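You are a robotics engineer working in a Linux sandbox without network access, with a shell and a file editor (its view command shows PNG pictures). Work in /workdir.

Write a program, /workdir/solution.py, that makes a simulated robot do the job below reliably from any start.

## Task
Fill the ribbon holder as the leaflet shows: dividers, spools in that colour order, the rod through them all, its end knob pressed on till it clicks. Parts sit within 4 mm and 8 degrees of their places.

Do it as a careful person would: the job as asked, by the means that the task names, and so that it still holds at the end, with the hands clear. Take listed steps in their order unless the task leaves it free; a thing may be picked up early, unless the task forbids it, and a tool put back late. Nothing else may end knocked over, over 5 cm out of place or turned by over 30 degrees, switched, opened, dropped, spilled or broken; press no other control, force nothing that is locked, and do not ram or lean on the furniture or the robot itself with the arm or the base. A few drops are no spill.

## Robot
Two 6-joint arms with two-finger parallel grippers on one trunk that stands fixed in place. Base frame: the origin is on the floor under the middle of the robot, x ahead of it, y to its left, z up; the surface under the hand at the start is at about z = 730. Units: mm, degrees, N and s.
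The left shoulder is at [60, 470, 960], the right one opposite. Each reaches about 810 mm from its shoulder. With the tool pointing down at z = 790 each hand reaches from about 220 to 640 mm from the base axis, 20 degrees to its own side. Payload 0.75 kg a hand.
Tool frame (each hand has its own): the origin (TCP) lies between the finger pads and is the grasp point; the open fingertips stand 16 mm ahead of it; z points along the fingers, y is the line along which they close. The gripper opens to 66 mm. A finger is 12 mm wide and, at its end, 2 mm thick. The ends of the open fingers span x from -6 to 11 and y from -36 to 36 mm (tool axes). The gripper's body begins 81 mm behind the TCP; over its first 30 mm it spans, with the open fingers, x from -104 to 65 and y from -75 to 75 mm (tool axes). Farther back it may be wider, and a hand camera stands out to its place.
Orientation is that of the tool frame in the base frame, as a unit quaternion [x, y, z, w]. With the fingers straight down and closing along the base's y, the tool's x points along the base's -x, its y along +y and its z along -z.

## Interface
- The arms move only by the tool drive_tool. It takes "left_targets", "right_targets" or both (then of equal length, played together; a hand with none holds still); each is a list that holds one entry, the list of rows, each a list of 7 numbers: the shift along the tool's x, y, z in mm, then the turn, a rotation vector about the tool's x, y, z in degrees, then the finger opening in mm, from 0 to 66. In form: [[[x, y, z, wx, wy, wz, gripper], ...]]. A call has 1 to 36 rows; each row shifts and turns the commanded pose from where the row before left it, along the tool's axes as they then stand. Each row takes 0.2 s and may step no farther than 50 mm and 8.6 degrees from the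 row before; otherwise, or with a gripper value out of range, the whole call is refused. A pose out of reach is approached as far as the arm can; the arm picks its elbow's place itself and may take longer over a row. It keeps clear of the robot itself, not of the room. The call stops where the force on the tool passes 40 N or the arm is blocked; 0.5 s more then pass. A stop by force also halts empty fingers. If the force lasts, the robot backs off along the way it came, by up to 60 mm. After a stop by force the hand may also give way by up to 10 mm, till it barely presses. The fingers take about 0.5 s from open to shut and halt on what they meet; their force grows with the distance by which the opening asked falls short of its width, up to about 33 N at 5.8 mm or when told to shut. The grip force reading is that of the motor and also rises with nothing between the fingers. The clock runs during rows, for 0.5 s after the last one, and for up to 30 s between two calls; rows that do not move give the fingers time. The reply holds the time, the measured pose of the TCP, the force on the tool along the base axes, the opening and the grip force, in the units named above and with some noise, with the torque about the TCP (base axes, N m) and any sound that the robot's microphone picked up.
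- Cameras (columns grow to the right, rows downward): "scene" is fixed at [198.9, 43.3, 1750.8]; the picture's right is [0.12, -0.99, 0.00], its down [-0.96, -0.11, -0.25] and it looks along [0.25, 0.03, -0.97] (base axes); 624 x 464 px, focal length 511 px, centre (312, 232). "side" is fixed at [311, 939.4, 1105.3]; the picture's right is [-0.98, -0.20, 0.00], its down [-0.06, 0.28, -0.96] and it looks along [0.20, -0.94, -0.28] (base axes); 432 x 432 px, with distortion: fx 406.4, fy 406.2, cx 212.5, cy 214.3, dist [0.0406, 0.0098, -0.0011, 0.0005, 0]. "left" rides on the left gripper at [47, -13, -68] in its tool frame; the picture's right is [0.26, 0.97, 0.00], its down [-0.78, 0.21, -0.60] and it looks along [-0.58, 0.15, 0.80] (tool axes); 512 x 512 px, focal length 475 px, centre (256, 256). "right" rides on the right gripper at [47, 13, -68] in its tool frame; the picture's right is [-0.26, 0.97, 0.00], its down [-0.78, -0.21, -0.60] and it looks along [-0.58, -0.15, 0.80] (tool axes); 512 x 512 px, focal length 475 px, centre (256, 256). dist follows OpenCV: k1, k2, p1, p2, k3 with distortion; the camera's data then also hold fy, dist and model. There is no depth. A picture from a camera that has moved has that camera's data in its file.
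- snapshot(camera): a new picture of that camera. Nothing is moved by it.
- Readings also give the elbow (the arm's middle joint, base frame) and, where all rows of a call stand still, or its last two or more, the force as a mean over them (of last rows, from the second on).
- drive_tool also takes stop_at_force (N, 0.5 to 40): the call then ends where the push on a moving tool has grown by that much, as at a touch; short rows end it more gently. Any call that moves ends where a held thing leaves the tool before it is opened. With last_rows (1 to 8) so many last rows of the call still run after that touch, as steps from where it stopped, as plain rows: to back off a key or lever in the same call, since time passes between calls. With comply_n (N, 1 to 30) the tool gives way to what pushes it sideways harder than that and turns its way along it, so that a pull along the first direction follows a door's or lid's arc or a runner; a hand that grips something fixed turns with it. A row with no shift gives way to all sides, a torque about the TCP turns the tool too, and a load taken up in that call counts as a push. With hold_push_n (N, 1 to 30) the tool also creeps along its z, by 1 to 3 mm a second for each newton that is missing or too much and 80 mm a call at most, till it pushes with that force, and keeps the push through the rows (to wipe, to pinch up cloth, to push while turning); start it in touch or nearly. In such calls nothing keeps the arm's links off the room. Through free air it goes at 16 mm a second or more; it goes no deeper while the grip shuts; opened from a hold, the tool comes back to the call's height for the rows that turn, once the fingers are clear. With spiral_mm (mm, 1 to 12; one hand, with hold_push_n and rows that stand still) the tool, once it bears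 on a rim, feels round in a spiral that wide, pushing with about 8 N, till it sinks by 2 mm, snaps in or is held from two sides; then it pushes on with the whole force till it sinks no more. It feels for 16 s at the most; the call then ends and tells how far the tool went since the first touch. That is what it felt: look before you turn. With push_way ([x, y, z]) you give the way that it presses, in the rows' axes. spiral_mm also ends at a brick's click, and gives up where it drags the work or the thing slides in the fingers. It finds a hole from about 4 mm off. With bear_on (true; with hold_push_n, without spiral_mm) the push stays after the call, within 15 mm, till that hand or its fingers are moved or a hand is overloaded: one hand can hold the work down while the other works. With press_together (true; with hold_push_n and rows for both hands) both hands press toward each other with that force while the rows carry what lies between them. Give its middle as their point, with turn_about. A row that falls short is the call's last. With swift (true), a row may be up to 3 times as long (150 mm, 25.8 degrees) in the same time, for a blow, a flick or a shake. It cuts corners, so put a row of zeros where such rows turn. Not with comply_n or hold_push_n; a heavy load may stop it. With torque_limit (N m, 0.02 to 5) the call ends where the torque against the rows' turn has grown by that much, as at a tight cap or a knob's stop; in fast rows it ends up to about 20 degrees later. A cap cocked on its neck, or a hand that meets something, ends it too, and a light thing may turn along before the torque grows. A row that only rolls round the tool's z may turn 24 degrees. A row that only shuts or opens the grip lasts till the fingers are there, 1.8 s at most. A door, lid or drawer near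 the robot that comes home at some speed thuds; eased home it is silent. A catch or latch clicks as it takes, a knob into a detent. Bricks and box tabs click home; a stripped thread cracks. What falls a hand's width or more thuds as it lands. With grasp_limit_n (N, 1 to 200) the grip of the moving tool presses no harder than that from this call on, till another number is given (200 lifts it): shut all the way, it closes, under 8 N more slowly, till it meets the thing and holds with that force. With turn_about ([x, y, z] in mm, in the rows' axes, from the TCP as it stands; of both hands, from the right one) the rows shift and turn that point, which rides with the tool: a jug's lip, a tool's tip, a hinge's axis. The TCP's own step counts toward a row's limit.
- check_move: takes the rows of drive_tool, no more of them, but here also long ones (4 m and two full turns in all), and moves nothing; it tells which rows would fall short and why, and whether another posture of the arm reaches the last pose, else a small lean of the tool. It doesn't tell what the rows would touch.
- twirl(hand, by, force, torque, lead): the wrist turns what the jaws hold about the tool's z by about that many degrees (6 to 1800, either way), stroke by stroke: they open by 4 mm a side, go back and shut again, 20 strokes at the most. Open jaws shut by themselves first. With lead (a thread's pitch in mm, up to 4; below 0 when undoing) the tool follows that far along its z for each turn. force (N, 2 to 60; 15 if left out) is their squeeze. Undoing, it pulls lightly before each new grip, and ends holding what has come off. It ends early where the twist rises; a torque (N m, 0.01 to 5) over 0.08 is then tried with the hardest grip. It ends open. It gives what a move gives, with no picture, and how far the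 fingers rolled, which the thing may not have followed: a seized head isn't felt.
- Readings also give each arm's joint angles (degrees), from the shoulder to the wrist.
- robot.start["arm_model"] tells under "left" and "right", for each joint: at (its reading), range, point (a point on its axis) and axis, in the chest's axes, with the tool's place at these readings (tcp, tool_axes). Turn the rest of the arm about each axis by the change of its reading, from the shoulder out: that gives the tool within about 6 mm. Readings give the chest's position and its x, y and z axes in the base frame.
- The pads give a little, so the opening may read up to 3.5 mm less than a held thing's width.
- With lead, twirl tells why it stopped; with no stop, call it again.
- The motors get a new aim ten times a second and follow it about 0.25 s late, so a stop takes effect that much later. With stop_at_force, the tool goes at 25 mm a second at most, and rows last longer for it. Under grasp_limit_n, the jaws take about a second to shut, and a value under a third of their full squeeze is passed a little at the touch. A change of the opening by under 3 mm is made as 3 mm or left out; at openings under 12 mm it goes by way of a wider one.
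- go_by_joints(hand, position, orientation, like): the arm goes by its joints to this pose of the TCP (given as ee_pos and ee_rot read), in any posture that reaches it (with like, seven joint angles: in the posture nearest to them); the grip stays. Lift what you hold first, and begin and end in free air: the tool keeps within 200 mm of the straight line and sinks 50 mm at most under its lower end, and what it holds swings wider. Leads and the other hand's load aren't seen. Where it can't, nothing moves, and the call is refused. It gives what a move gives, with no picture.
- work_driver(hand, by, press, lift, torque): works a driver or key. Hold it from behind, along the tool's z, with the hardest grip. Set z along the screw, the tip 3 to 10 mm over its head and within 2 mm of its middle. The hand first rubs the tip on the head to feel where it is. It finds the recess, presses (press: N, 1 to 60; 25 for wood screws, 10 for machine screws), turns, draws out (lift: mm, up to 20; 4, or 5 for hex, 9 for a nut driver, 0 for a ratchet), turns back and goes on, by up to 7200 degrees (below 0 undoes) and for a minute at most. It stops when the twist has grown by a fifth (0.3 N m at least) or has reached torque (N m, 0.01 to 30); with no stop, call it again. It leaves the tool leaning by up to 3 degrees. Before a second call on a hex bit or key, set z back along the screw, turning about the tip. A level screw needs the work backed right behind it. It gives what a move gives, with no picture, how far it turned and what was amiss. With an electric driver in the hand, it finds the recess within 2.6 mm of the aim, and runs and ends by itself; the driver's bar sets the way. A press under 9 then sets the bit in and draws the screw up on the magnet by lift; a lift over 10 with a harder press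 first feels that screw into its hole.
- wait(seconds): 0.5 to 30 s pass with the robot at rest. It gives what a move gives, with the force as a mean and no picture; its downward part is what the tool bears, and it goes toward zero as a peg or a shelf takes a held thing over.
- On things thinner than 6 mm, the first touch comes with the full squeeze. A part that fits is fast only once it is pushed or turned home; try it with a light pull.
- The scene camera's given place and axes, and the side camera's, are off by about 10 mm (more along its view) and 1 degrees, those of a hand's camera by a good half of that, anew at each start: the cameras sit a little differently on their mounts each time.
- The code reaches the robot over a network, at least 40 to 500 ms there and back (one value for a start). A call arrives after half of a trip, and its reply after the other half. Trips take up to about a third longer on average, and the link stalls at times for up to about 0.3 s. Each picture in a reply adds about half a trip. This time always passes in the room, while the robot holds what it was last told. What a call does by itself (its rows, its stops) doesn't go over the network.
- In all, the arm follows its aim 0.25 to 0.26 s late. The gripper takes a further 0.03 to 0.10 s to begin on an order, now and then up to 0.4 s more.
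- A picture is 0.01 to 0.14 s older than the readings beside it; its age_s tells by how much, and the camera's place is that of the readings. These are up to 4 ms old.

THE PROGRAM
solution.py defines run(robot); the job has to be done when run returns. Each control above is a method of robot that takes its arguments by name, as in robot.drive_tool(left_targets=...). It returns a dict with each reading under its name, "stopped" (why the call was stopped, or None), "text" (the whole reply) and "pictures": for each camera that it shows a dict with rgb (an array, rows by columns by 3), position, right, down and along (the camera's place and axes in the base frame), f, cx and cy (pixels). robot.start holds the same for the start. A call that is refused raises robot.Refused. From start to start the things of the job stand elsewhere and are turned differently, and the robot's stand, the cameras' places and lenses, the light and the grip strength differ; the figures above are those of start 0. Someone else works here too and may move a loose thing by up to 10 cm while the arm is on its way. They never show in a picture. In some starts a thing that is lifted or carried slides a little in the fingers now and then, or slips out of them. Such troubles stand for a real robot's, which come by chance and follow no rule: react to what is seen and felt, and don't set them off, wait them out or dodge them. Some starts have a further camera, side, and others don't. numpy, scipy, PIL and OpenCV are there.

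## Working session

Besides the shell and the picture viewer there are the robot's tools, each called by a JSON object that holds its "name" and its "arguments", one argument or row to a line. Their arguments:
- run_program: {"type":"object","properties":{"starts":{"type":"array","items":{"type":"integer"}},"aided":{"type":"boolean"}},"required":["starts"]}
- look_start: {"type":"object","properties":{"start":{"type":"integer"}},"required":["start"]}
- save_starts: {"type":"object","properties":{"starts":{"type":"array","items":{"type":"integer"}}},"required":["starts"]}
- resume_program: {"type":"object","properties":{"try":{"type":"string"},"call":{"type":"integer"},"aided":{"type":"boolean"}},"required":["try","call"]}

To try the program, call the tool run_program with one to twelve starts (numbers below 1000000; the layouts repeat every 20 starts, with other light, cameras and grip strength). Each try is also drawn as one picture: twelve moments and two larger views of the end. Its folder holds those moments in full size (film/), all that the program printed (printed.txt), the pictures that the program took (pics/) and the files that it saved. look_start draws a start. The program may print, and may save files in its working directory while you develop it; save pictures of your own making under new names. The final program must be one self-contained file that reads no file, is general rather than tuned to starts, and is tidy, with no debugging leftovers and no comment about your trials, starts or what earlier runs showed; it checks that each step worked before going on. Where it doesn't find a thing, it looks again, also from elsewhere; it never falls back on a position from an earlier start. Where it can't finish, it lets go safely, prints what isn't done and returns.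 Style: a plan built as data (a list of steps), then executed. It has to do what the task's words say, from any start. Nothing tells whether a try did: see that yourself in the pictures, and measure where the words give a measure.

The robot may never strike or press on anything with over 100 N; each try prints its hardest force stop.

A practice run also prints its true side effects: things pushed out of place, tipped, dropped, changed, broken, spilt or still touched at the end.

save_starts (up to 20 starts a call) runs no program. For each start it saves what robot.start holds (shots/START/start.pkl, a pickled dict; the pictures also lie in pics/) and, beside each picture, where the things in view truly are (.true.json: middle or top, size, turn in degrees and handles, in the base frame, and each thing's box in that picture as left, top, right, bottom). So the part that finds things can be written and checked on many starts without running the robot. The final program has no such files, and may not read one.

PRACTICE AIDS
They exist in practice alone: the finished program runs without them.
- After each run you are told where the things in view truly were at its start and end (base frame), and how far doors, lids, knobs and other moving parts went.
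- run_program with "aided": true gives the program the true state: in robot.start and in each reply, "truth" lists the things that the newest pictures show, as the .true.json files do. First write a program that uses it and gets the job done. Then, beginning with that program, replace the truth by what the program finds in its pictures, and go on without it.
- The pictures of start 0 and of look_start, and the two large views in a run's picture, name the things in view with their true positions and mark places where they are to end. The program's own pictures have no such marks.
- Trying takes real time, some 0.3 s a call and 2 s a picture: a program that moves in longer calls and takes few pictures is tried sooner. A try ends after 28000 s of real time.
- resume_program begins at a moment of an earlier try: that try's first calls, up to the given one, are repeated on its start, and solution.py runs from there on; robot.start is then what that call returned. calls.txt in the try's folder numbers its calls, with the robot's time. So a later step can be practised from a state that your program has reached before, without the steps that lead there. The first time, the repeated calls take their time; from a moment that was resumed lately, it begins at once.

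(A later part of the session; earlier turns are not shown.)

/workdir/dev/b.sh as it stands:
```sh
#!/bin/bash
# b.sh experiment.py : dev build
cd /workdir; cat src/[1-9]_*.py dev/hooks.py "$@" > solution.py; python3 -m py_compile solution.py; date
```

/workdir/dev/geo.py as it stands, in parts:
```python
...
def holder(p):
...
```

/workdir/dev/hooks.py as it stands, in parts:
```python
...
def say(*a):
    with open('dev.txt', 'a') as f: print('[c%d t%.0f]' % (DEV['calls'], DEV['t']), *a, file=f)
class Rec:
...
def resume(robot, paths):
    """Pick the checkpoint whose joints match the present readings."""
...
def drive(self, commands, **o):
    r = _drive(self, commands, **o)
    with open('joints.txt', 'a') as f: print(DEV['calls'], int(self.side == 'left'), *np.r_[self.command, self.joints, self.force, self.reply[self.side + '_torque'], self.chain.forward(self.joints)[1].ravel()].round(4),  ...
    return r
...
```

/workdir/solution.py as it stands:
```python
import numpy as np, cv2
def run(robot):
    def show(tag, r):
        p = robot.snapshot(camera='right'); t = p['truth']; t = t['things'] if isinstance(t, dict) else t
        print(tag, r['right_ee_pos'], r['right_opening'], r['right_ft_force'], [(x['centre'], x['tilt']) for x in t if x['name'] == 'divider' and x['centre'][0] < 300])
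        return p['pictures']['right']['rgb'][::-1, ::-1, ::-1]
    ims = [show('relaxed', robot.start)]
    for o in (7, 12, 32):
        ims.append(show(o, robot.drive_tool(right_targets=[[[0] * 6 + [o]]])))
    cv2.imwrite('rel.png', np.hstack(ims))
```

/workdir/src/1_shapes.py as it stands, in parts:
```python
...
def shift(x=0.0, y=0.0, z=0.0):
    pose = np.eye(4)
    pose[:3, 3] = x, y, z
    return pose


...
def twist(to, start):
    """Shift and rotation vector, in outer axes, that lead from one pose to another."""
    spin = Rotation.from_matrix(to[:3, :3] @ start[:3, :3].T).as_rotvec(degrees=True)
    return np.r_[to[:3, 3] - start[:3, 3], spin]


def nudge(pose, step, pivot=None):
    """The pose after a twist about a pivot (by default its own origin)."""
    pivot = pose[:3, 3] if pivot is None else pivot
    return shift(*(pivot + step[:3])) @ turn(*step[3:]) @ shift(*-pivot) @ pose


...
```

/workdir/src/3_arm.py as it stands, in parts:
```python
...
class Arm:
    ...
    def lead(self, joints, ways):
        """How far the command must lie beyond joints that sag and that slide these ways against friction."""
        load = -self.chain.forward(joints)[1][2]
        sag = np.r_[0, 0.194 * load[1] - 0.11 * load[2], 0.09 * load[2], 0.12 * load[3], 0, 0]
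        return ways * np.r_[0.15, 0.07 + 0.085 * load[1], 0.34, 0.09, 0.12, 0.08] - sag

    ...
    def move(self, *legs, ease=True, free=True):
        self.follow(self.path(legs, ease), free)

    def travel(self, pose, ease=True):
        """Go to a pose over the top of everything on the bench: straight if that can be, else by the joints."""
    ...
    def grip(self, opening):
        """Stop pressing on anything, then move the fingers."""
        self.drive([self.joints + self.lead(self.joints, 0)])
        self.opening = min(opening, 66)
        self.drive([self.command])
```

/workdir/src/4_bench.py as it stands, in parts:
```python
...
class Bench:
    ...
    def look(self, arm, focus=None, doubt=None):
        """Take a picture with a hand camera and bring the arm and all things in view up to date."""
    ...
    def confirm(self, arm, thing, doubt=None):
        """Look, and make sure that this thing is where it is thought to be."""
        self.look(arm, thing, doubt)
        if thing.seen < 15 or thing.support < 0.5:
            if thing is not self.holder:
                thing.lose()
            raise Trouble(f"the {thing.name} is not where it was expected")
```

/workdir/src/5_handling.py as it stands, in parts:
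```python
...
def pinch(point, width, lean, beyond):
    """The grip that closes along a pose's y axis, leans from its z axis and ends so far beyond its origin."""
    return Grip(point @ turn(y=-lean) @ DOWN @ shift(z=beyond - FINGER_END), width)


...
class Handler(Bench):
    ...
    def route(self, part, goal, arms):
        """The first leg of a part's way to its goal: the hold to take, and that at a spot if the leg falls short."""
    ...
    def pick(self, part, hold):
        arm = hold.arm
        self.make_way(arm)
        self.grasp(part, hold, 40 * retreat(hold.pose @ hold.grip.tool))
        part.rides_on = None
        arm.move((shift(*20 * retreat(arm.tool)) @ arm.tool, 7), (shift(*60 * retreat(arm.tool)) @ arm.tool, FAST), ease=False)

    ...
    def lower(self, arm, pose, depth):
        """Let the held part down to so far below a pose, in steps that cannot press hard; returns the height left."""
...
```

{"name": "resume_program", "arguments": {
  "try": "030_start48",
  "call": 115,
  "aided": true
}}

```text
start 48: the program ran to its end; ended at 225 s after 7 calls; force stops 0; side effects: ribbon divider2 is still touched; picture: runs/031_start48/film.png
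truly, at the start (base frame, mm): ribbon spool middle [330.0, -25.0, 765.0], turned 0.0 degrees; ribbon spool middle [330.0, -181.0, 765.0], turned 0.0 degrees; ribbon spool middle [330.0, -129.0, 765.0], turned 0.0 degrees; ribbon spool middle [330.0, 27.0, 765.0], turned 0.0 degrees; ribbon spool middle [330.0, -77.0, 765.0], turned 0.0 degrees; divider middle [480.0, -68.0, 759.0], turned -90.0 degrees; divider middle [480.0, -108.0, 759.0], turned -90.0 degrees; divider middle [480.0, -148.0, 759.0], turned -90.0 degrees; divider middle [480.0, -188.0, 759.0], turned -90.0 degrees; spool rod middle [310.0, 324.0, 757.0], turned -179.0 degrees; end knob middle [364.0, 163.0, 748.0], turned 170.0 degrees; ribbon holder middle [440.0, 122.0, 767.0], turned -90.0 degrees; ribbon work board middle [400.0, 122.0, 744.0], turned -90.0 degrees; ribbon holder leaflet middle [728.0, 123.0, 863.0], turned -98.0 degrees
truly, at the end (base frame, mm): ribbon spool middle [330.0, -25.0, 765.0], turned 0.0 degrees; ribbon spool middle [330.0, -181.0, 765.0], turned 0.0 degrees; ribbon spool middle [330.0, -129.0, 765.0], turned 0.0 degrees; ribbon spool middle [330.0, 27.0, 765.0], turned 0.0 degrees; ribbon spool middle [330.0, -77.0, 765.0], turned 0.0 degrees; divider middle [441.0, 166.0, 769.0], turned -90.0 degrees; divider middle [440.0, 137.0, 769.0], turned 90.0 degrees; divider middle [257.0, 0.0, 758.0], turned -30.0 degrees; divider middle [480.0, -188.0, 759.0], turned -90.0 degrees; spool rod middle [310.0, 324.0, 757.0], turned -179.0 degrees; end knob middle [364.0, 163.0, 748.0], turned 170.0 degrees; ribbon work board middle [400.0, 122.0, 744.0], turned -90.0 degrees; ribbon holder middle [441.0, 123.0, 767.0], turned -90.0 degrees; leaf pane middle [396.0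, 608.0, 739.0], turned 0.0 degrees; leaf pane middle [502.0, 596.0, 739.0], turned 144.0 degrees; leaf pane middle [495.0, 674.0, 739.0], turned 38.0 degrees
relaxed [263.0, 0.9, 778.9] 3.2 [0.7, 1.9, -1.4] [([262.0, -3.0, 760.0], 0)]
7 [263.1, 1.0, 779.0] 6.4 [0.2, 2.6, -0.7] [([263.0, -4.0, 760.0], 9)]
12 [263.2, 1.1, 779.1] 12.2 [2.2, 4.5, 0.0] [([262.0, -3.0, 759.0], 14)]
32 [262.5, 1.4, 779.2] 32.2 [0.1, 0.5, -0.9] [([257.0, 0.0, 758.0], 29)]
```

View /workdir/runs/031_start48/rel.png

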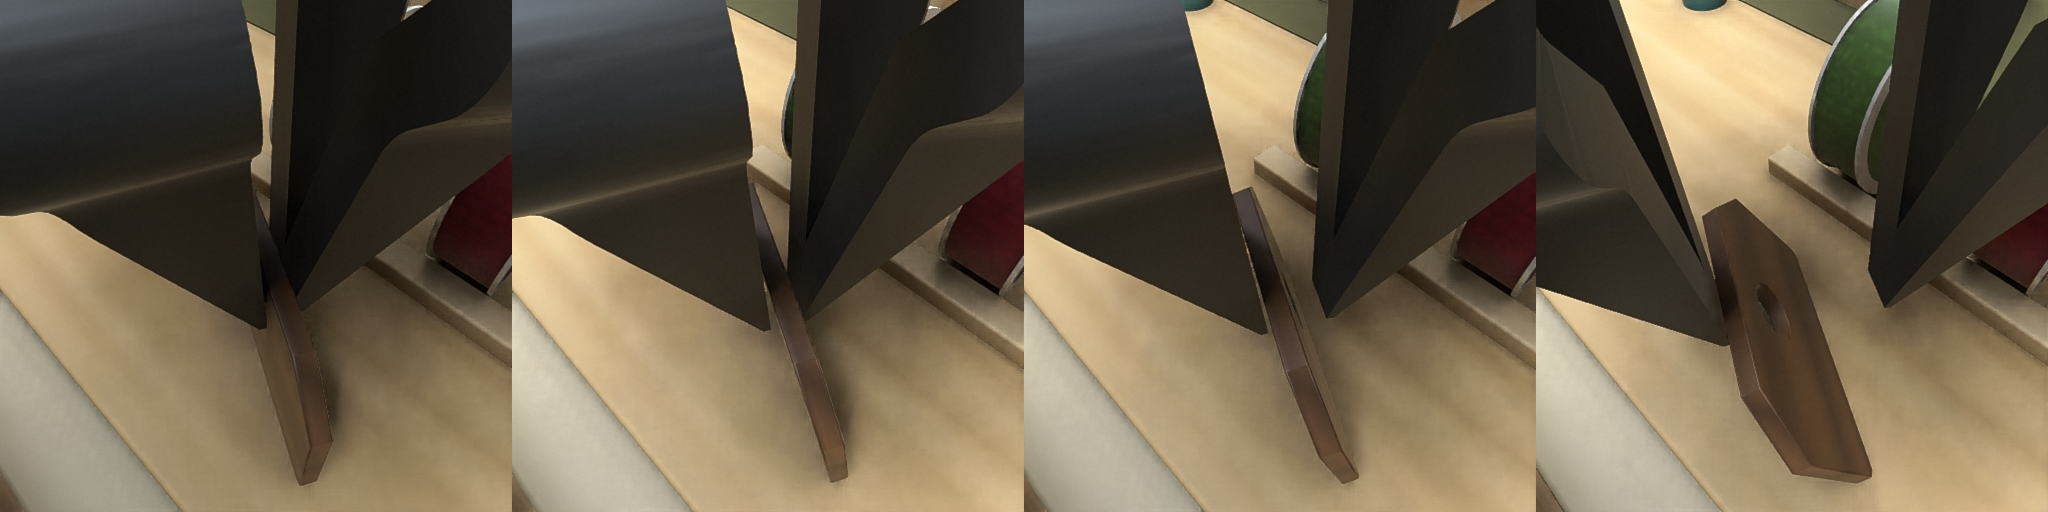

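```bash
cd /workdir; for s in 41 42 43 44 46 47 48 49; do grep -B7 -E "  stands|TROUBLE slot divider 3 into its grooves the divider 3 is not" runs/030_start$s/dev.txt | grep -E "HELD|lower|stands" | sed -E 's/.*HELD/HELD/; s/^\[c[0-9]+ t[0-9]+\]//' | tr '\n' ' ' | sed 's/stands[^]]*\]/&\n/g; s/  */ /g' | head -4 | cut -c1-260; done
```

```text
HELD 107/0.94 [ 0.2 0. -0.1 0.1 -0.3 -0.2] lower 2.0 [-1. 1.5 2.4 0.3 0.1 -0. ] [ -5.8 -10.3 0.9] lower -2.1 [-0.9 1.1 1. 0.1 0.1 -0.2] [-2.6 -3.9 7.2] stands [-0.4 0.2 0. 0. 0. 0.2]
 HELD 102/0.96 [ 0.3 -0. -0.4 0.2 -0.1 -0.2] lower 2.0 [ 0.3 1. 1.9 0.2 -0.1 -0.1] [-5.4 -9.7 1.8] lower -2.6 [ 0.5 1.5 1. 0.3 -0.3 0. ] [0.9 2.3 7.5] stands [-0.7 -0.5 0. 0. 0. 0.1]
 HELD 117/0.87 [-0.3 0.3 -0.4 -0.3 0.1 -0.1] lower 2.0 [-0.5 -0.9 3.5 -0. 0.1 0.4] [0.4 1.1 2.1] lower -1.0 [ 0.2 0.6 1. 0.2 -0.1 0.4] [-1.6 -5.2 2.2] lower -3.5 [ 0.5 1.4 1. 0.4 -0.1 0.2] [-3.5 -5. 6.9] stands [-0.2 -1.2 0. 0. 0. 0.3]
 HELD 140/1.00 [-0.5 0.1 -0.2 -0.3 -0.6 0.2] lower 2.0 [-0.5 0.3 2.3 0.1 0.2 -0.1] [-3.1 -7.1 1.3] lower -2.2 [ 0.2 0.8 0.2 0.3 -0.1 -0.1] [-0.9 -2.1 7.6] stands [-4.6 0.4 0. 0. 0. 0.2]
HELD 107/0.91 [ 0.2 0.1 -0.3 -0.2 -1.2 -0.5] lower 2.0 [ 0.2 0.6 3.4 0. -0.3 0.2] [-2.6 -7.9 2.4] lower -1.1 [-0.2 1. 0.6 -0.1 -0.2 0.1] [ -2.2 -12.5 2.8] lower -3.9 [ 0.6 2. 0.7 0.3 -0.4 -0.1] [-2.1 -6.5 5.9] stands [-1.5 1.1 0. 0. 0. -0.8]
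 HELD 102/0.90 [ 0.2 0.1 -0.7 -0.1 0. -0.2] lower 2.0 [-0.6 0.4 2.2 0.1 -0.1 0.4] [ -2.9 -12. 2.1] lower -2.3 [ 0.2 1.6 0.1 0.4 -0.2 -0. ] [-1.3 -2.4 2.1] stands [ 0.2 0.9 0. 0. 0. -0.5]
 HELD 102/0.93 [-0.5 0.1 -0.3 -0.2 -1.6 -0.6] lower 2.0 [-1. -0.1 2.8 -0. -0.2 0.2] [ -1.5 -10.6 2.8] lower -1.7 [-1. 0.2 0.8 0. -0.3 0.3] [-2.8 -9. 5.1] stands [-0.9 0.9 0. 0. 0. -0.9]
 HELD 108/0.89 [ 0.1 0.1 -0.4 -0.1 -0.2 -0.2] lower 2.0 [-0.5 0.3 1.6 -0. 0.2 0.2] [ -3.1 -11.3 2.5] lower -2.9 [-0.6 -0. 0.1 0. 0.1 -0.2] [ -3.1 -10.4 6.1] stands [ 0.4 1.1 0. 0. 0. -0.1]
HELD 55/0.96 [-0.3 -0. -0.2 0.1 -0.8 -0. ] lower 2.0 [-0.4 -0.4 2.4 -0.2 0.2 -0. ] [1.3 0.2 2.7] lower -2.1 [-0.4 -0.6 1.1 -0.2 0.2 0. ] [-1.7 -4. 6.9] stands [-1.4 -0. 0. 0. 0. 0.2]
 HELD 156/0.90 [ 0.2 -0.2 3.6 0.8 -0.3 0.4] lower 3.1 [-0. 0. 4.6 -0.1 0.1 -0.3] [1.5 3.4 1.9] lower 0.1 [-0.3 0.5 2.1 0.2 0. -0.1] [-0.7 0.9 9.1] lower -2.4 [-0.1 0.9 2. 0.3 -0.1 0. ] [-1.2 -0.7 10.4] stands [-4. 0.1 0. 0. 0. 0.3]
 
HELD 80/0.96 [ 0.9 0.2 -0.7 -0.4 0. 0.3] lower 2.0 [-1.1 0.4 1. -0. 0.3 0.2] [-3.5 -8.1 3.1] lower -3.5 [ 0.3 2.8 0.3 0.2 -0.1 0.1] [ -3.7 -12.5 6. ] stands [ 1.2 0.2 0. 0. 0. -0.4]
 HELD 75/0.91 [ 4.9 0.2 1.6 -0.3 2.4 0.1] lower 2.0 [-0.4 0.4 2.2 -0. 0.2 0. ] [1.1 2.2 1.3] lower -2.3 [ 0.3 1. 0.2 0.2 -0.1 0.2] [-2.1 -5.7 4.3] stands [ 0.7 -0.1 0. 0. 0. -0.2]
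 HELD 78/0.94 [ 1. 0.1 -0.5 -0.1 0. 0.1] lower 2.0 [-0.1 0.9 1.4 0. -0.1 0.3] [-0.4 1.9 2.5] lower -3.1 [ 0.3 1. -0.6 0.1 -0.1 0.1] [-1.2 -5.9 4.2] stands [-0.7 0.3 0. 0. 0. -0. ]
 HELD 78/0.94 [-0.2 -0.2 -0.7 0.2 -0.2 -0.4] lower 2.0 [ 0. 1.3 3.2 0.1 -0.1 0.2] [-2.7 -9.9 2.4] lower -1.3 [-0. 0.5 -0.9 0. -0.1 0.1] [ -3.1 -10.4 4.3] lower -5.4 [ 1.4 3.1 -0.6 0.6 -0.4 -0.1] [-0.9 0.5 3.3] stands [-0.3 -0.2 0. 0. 0. -0.6]
HELD 95/0.95 [-0.2 -0. -0. -0. -0.7 -0.1] lower 2.0 [ 0.4 0.1 2.7 -0.1 -0. 0.2] [0.5 1.9 2.4] lower -1.8 [ 0.3 -0. -0.4 -0.2 -0. -0.2] [1. 1.3 5.6] lower -4.9 [ 0.2 0.6 -0.5 -0.1 -0. -0.2] [-1.9 -1.4 7.4] stands [-2. 0. 0. 0. 0. -0.6]
 HELD 91/0.96 [-0.4 0. -0.2 -0. -0.7 -0.1] lower 2.0 [ 0.4 -0.4 1.9 -0.1 -0.2 -0.2] [-4.1 -8.3 2.7] lower -2.6 [-0.1 0.2 -0.6 0.1 -0.1 -0.2] [-2.3 -2. 5.9] lower -5.1 [-0. 0.8 -0.8 0.1 -0.1 -0.3] [-3.9 -8. 6.7] stands [-2. 0.8 0. 0. 0. -0.3]
 HELD 95/0.93 [-0.7 0.2 0. -0.3 -0.4 -0. ] lower 2.0 [ 0.3 0.8 4. 0.4 -0.3 -0.3] [-1.9 -5.3 3.1] lower -0.5 [-0.7 0.4 0.7 0.1 -0. -0.2] [-4. -8.1 2.7] lower -3.8 [-0.5 0.7 0.6 0.2 -0. -0.2] [-4.7 -8.6 5.7] stands [ 0.7 0.3 0. 0. 0. -0.2]
 HELD 135/0.99 [ 0. -0.2 -0.8 0.5 0.2 -0.1] lower 2.0 [-0.6 -0. 1.9 -0. 0.1 -0. ] [-0.1 0.7 2.4] lower -2.6 [-0.4 -0. 0.4 -0. 0.1 -0. ] [-0.5 2.6 9.2] stands [-5.7 0.2 0. 0. 0. 0. ]
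HELD 77/0.95 [-0.3 0. -0.1 0. 0.2 0.1] lower 2.0 [-0.6 0.4 2.9 -0. -0. 0.1] [0. 2.2 3.2] lower -1.6 [-0.2 2.4 1.2 0.4 -0.2 0.4] [0.2 4.6 5.9] stands [ 1.6 0.7 0. 0. 0. -0.3]
 HELD 74/1.00 [-0.8 0.1 -0.3 -0. -1.5 -0.4] lower 2.0 [-0. -0. 2.3 -0.3 -0.3 0.2] [ -3.6 -12.1 2.4] lower -2.2 [ 0.4 1.6 1.7 0.2 -0.3 0.2] [ -3.3 -10.4 6.2] stands [-0.5 -0. 0. 0. 0. -0.6]
 HELD 76/0.96 [ 0.1 0. -0.1 0. 0.1 0.1] lower 2.0 [-1.5 -2.3 0.1 -0.4 0.2 0.2] [-2.4 -8.4 2.1] lower -4.4 [ 0.1 2. -0.2 0.4 -0.2 0.3] [-2.1 -5.3 6.3] stands [0.4 0.6 0. 0. 0. 0. ]
 HELD 69/0.97 [-0.8 0. -0.4 -0.1 -0.7 -0.3] lower 2.0 [ 0.2 -0.9 1.8 -0.2 -0.3 0.2] [-3.6 -9.9 1.8] lower -2.7 [ 0.8 1.7 -0.5 0.3 -0.3 -0.3] [ -4.5 -12.8 5.5] lower -5.0 [ 0.7 1.9 -0.8 0.3 -0.3 -0.3] [-0.6 0. 7.9] stands [-1.7 -0.3 0. 0. 0. -0.5]
HELD 73/0.94 [ 0.5 0.1 0.1 -0.3 0.1 0.1] lower 2.0 [-0.9 -0.2 2.1 -0.1 0.3 0. ] [-5.2 -8.4 3.2] lower -2.4 [-0.6 0. 2. -0.1 0.2 0. ] [ 3.7 5.2 12. ] stands [-0.1 -1.1 0. 0. 0. 0.4]
 HELD 86/0.84 [ 0.1 0.3 -0.4 -0.5 -0.1 -0.2] lower 2.0 [-0.1 -0.8 0.4 0. 0.1 -0. ] [1.1 2. 4.7] lower -4.1 [ 0.7 0.9 0.4 0.1 -0. -0. ] [ -4.7 -13. 9.3] stands [ 0.1 -0.6 0. 0. 0. 0. ]
 HELD 88/0.91 [ 0.5 -0.5 -0.5 1. 0.2 -0.4] lower 2.0 [-0.9 0.7 2.6 -0. -0.1 0. ] [0.3 1.2 1.8] lower -1.9 [ 0.1 0.7 0.9 0.1 -0. -0.1] [1. 1.6 9.3] 
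HELD 76/0.96 [-0. -0.1 -0.1 0.1 0.3 0. ] lower 2.0 [ 0.1 0.9 2.3 0.2 0.3 -0.2] [-4.5 -7.8 1.4] lower -2.2 [ 0.8 0.8 1.3 0.2 0. -0. ] [2.2 2.5 9.9] stands [-0.1 -0.9 0. 0. 0. 0.3]
 HELD 75/0.96 [-0.1 0.1 -0.2 -0.2 0.2 -0. ] lower 2.0 [-1.2 -0.5 1.7 -0. 0.2 0.2] [-3.1 -5.8 2.4] lower -2.8 [-0.3 1.2 -0.1 0.1 0.2 0.2] [ -5.1 -10.7 5.8] stands [ 0.1 -0.3 0. 0. 0. -0.3]
 HELD 59/0.98 [-0.2 -0.1 -0.5 0.1 -0.4 -0. ] lower 2.0 [ 0.5 -0.8 2.7 -0. 0.1 0.3] [-2.3 -6.2 2. ] lower -1.8 [ 1.6 0.7 0.9 0.3 -0.2 0.1] [0.4 0.4 5.9] stands [-0.1 -2.7 0. 0. 0. -0.5]
 HELD 158/0.96 [ 0.3 -0.3 0.1 0.7 0.3 0.4] lower 2.0 [-0. 0.5 1.5 -0.2 -0.1 -0.3] [ 4.9 9.7 -4.6] lower -3.0 [-0.2 0.9 0.3 0.2 0.2 -0.2] [0.8 1.3 9. ] stands [ 0.4 -0.8 0. -0. 0. 0.5]
```

```bash
cd /workdir; cat > dev/e17.py <<'EOF'

def tilt_now(robot):
    t = robot.snapshot(camera='right')['truth']; t = t['things'] if isinstance(t, dict) else t
    return [(x['centre'], x['tilt']) for x in t if x['name'] == 'divider' and x['centre'][0] < 300][0]
def run(robot):
    robot = Rec(robot)
    job = resume(robot, ['030_start48/cp_slot_divider1.pkl']); job.misses = deque(); arm = job.right; part = job.dividers[2]
    hold, spot = job.route(part, job.holder.pose @ shift(0, -14, 8), job.arms)
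    job.pick(part, hold); pose = spot.pose
    arm.travel(shift(z=10) @ pose @ inv(arm.hold))
    rng = np.random.default_rng(0); res = {}
    grips = dict(centre=pinch(shift(z=26), 4, 0, 0), side=pinch(shift(-13, 0, 21), 4, 0, 0), side10=pinch(shift(-13, 0, 21), 4, 10, 0))
    name = 'centre'
    for n in range(72):
        soft = n // 3 % 2
        job.look(arm); job.lower(arm, pose, 6)
        for k in range(4):
            arm.drive([arm.joints + arm.lead(arm.joints, 0)]); c0, t0 = tilt_now(robot); held, arm.held = arm.held, None
            if soft or k: arm.opening = 3.4; arm.drive([arm.command]); g = arm.gap, arm.reply['right_grip_force']
            else: g = None
            arm.opening = 12; arm.drive([arm.command]); c1, t1 = tilt_now(robot)
            say('REL', name, soft, k, t0, t1, np.array(c1) - c0, g); res.setdefault((name, soft, k), []).append(t1)
            if t1 < 3: break
            arm.grip(0); arm.held = held; job.lower(arm, pose, 6)
        part.pose = arm.tool @ arm.hold; part.pose = nudge(pose, twist(part.pose, pose) * [1, 1, 0, 0, 0, 1]); arm.held = None
        arm.grip(32); job.confirm(arm, part, 2 * LEVEL_DOUBT)
        name = list(grips)[(n + 1) % 3]; grip = grips[name]
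        arm.move((part.pose @ grip.tool @ shift(*rng.normal(0, [0.7, 0.7, 0.7])), 12), free=False); job.confirm(arm, part)
        arm.grip(0); say('GAP', name, arm.gap)
        slide = twist(inv(arm.tool) @ part.pose @ grip.tool, np.eye(4)) * [1, 0, 1, 0, 1, 0]
        arm.held, arm.width = part, 4; arm.hold = arm.grasped = nudge(np.eye(4), slide) @ inv(grip.tool)
        arm.move((shift(z=10) @ pose @ inv(arm.hold), 7))
    for k, v in res.items(): say('RES', k, v)
EOF
dev/b.sh dev/e17.py
```

```text
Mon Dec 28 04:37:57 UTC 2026
```

{"name": "resume_program", "arguments": {
  "try": "030_start48",
  "call": 100,
  "aided": true
}}

```text
start 48: the program ran to its end; ended at 1229 s after 1139 calls; force stops 0; side effects: ribbon divider2 is still touched; picture: runs/032_start48/film.png
truly, at the start (base frame, mm): ribbon spool middle [330.0, -25.0, 765.0], turned 0.0 degrees; ribbon spool middle [330.0, -181.0, 765.0], turned 0.0 degrees; ribbon spool middle [330.0, -129.0, 765.0], turned 0.0 degrees; ribbon spool middle [330.0, 27.0, 765.0], turned 0.0 degrees; ribbon spool middle [330.0, -77.0, 765.0], turned 0.0 degrees; divider middle [480.0, -68.0, 759.0], turned -90.0 degrees; divider middle [480.0, -108.0, 759.0], turned -90.0 degrees; divider middle [480.0, -148.0, 759.0], turned -90.0 degrees; divider middle [480.0, -188.0, 759.0], turned -90.0 degrees; spool rod middle [310.0, 324.0, 757.0], turned -179.0 degrees; end knob middle [364.0, 163.0, 748.0], turned 170.0 degrees; ribbon holder middle [440.0, 122.0, 767.0], turned -90.0 degrees; ribbon work board middle [400.0, 122.0, 744.0], turned -90.0 degrees; ribbon holder leaflet middle [728.0, 123.0, 863.0], turned -98.0 degrees
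truly, at the end (base frame, mm): ribbon spool middle [330.0, -24.0, 765.0], turned 0.0 degrees; ribbon spool middle [330.0, -180.0, 765.0], turned 0.0 degrees; ribbon spool middle [330.0, -128.0, 765.0], turned 0.0 degrees; ribbon spool middle [330.0, 28.0, 765.0], turned 0.0 degrees; ribbon spool middle [330.0, -76.0, 765.0], turned 0.0 degrees; divider middle [441.0, 167.0, 769.0], turned -90.0 degrees; divider middle [441.0, 138.0, 769.0], turned 90.0 degrees; divider middle [267.0, -3.0, 766.0], turned -28.0 degrees; divider middle [480.0, -187.0, 759.0], turned -90.0 degrees; spool rod middle [310.0, 325.0, 757.0], turned -179.0 degrees; end knob middle [364.0, 164.0, 748.0], turned 170.0 degrees; ribbon work board middle [400.0, 123.0, 744.0], turned -90.0 degrees; ribbon holder middle [441.0, 124.0, 767.0], turned -90.0 degrees; leaf pane middle [396.0, 608.0, 739.0], turned 0.0 degrees; leaf pane middle [502.0, 596.0, 739.0], turned 144.0 degrees; leaf pane middle [495.0, 674.0, 739.0], turned 38.0 degrees
```

```bash
cd /workdir; grep -E "RES" runs/032*/dev.txt | cut -c1-200; grep GAP runs/032*/dev.txt | awk '{a[$4]=a[$4]" "$5} END{for(k in a)print k,a[k]}'; grep REL runs/032*/dev.txt | head -14; grep REL runs/032*/dev.txt | wc -l
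```

```text
[c100 t193] RESUMED 030_start48/cp_slot_divider1.pkl
[c1239 t1229] RES ('centre', 0, 0) [0, 0, 0, 1, 0, 0, 0, 0, 0, 0, 0, 0]
[c1239 t1229] RES ('side', 0, 0) [1, 1, 0, 0, 0, 2, 0, 0, 0, 0, 0, 0]
[c1239 t1229] RES ('side10', 0, 0) [0, 0, 1, 0, 0, 0, 0, 0, 0, 0, 0, 1]
[c1239 t1229] RES ('centre', 1, 0) [1, 0, 1, 0, 1, 1, 0, 0, 1, 0, 0, 0]
[c1239 t1229] RES ('side', 1, 0) [0, 0, 0, 0, 1, 0, 0, 0, 0, 0, 0, 1]
[c1239 t1229] RES ('side10', 1, 0) [0, 0, 0, 0, 0, 0, 0, 0, 0, 0, 0, 0]
side  2.9 2.9 2.9 2.9 3.2 3.2 2.9 2.9 3.2 3.2 2.9 3.2 2.9 3.2 2.9 3.2 3.2 2.9 3.2 3.2 3.2 3.2 3.2 3.2
centre  3.2 3.2 3.2 3.2 3.2 3.2 3.2 3.2 3.2 3.2 3.2 3.2 3.2 3.2 3.2 3.2 3.2 3.2 3.2 3.2 3.2 3.2 2.9 3.2
side10  2.9 2.9 2.9 2.9 2.9 2.9 2.9 2.9 2.9 2.9 2.9 2.9 2.9 2.9 2.9 2.9 3.2 2.9 2.9 2.9 3.2 3.2 3.2 3.2
[c118 t223] REL centre 0 0 0 0 [1. 0. 0.] None
[c134 t237] REL side 0 0 0 1 [0. 0. 0.] None
[c150 t252] REL side10 0 0 1 0 [0. 0. 0.] None
[c167 t267] REL centre 1 0 1 1 [0. 0. 0.] (3.8, 3.9)
[c184 t283] REL side 1 0 0 0 [0. 0. 0.] (3.8, 0.5)
[c201 t299] REL side10 1 0 0 0 [ 0.  0. -1.] (3.8, 3.4)
[c216 t313] REL centre 0 0 0 0 [ 0.  0. -1.] None
[c231 t326] REL side 0 0 0 1 [0. 0. 0.] None
[c246 t340] REL side10 0 0 1 0 [0. 0. 0.] None
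[c262 t354] REL centre 1 0 0 0 [0. 0. 0.] (3.8, 4.3)
[c279 t370] REL side 1 0 0 0 [0. 1. 0.] (3.8, 1.4)
[c295 t384] REL side10 1 0 1 0 [ 0.  0. -1.] (3.8, 3.3)
[c311 t400] REL centre 0 0 0 0 [-1.  0.  0.] None
[c326 t413] REL side 0 0 1 0 [0. 0. 0.] None
72
```

```bash
cd /workdir; cat > solution.py <<'EOF'
import numpy as np, cv2
def run(robot):
    def show(tag, r):
        p = robot.snapshot(camera='right'); t = p['truth']; t = t['things'] if isinstance(t, dict) else t
        print(tag, r['right_ee_pos'], r['right_opening'], r['right_grip_force'], [(x['centre'], x['tilt']) for x in t if x['name'] == 'divider' and x['centre'][0] < 300])
    for o in (3.4, 7, 12, 0, 3.4, 12):
        show(o, robot.drive_tool(right_targets=[[[0] * 6 + [o]]]))
EOF
```

```text
(no output)
```

{"name": "resume_program", "arguments": {
  "try": "030_start48",
  "call": 115,
  "aided": true
}}

```text
start 48: the program ran to its end; ended at 229 s after 12 calls; force stops 0; side effects: none; picture: runs/033_start48/film.png
truly, at the start (base frame, mm): ribbon spool middle [330.0, -25.0, 765.0], turned 0.0 degrees; ribbon spool middle [330.0, -181.0, 765.0], turned 0.0 degrees; ribbon spool middle [330.0, -129.0, 765.0], turned 0.0 degrees; ribbon spool middle [330.0, 27.0, 765.0], turned 0.0 degrees; ribbon spool middle [330.0, -77.0, 765.0], turned 0.0 degrees; divider middle [480.0, -68.0, 759.0], turned -90.0 degrees; divider middle [480.0, -108.0, 759.0], turned -90.0 degrees; divider middle [480.0, -148.0, 759.0], turned -90.0 degrees; divider middle [480.0, -188.0, 759.0], turned -90.0 degrees; spool rod middle [310.0, 324.0, 757.0], turned -179.0 degrees; end knob middle [364.0, 163.0, 748.0], turned 170.0 degrees; ribbon holder middle [440.0, 122.0, 767.0],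 turned -90.0 degrees; ribbon work board middle [400.0, 122.0, 744.0], turned -90.0 degrees; ribbon holder leaflet middle [728.0, 123.0, 863.0], turned -98.0 degrees
truly, at the end (base frame, mm): ribbon spool middle [330.0, -25.0, 765.0], turned 0.0 degrees; ribbon spool middle [330.0, -181.0, 765.0], turned 0.0 degrees; ribbon spool middle [330.0, -129.0, 765.0], turned 0.0 degrees; ribbon spool middle [330.0, 27.0, 765.0], turned 0.0 degrees; ribbon spool middle [330.0, -77.0, 765.0], turned 0.0 degrees; divider middle [441.0, 166.0, 769.0], turned -90.0 degrees; divider middle [440.0, 137.0, 769.0], turned 90.0 degrees; divider middle [261.0, -2.0, 760.0], turned -30.0 degrees; divider middle [480.0, -188.0, 759.0], turned -90.0 degrees; spool rod middle [310.0, 324.0, 757.0], turned -179.0 degrees; end knob middle [364.0, 163.0, 748.0], turned 170.0 degrees; ribbon work board middle [400.0, 122.0, 744.0], turned -90.0 degrees; ribbon holder middle [441.0, 123.0, 767.0], turned -90.0 degrees; leaf pane middle [396.0, 608.0, 739.0], turned 0.0 degrees; leaf pane middle [394.0, 692.0, 739.0], turned -94.0 degrees; leaf pane middle [502.0, 596.0, 739.0], turned 144.0 degrees
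3.4 [263.1, 1.1, 779.1] 3.8 3.2 [([262.0, -3.0, 760.0], 1)]
7 [262.7, 1.6, 779.3] 7.8 0.0 [([262.0, -3.0, 760.0], 1)]
12 [262.7, 1.6, 779.3] 11.9 0.2 [([262.0, -3.0, 759.0], 0)]
0 [262.9, 1.7, 779.4] 3.2 33.3 [([262.0, -2.0, 760.0], 0)]
3.4 [263.1, 1.8, 779.4] 3.8 4.2 [([262.0, -2.0, 760.0], 0)]
12 [263.5, 0.8, 779.5] 11.9 0.2 [([262.0, -2.0, 760.0], 1)]
```

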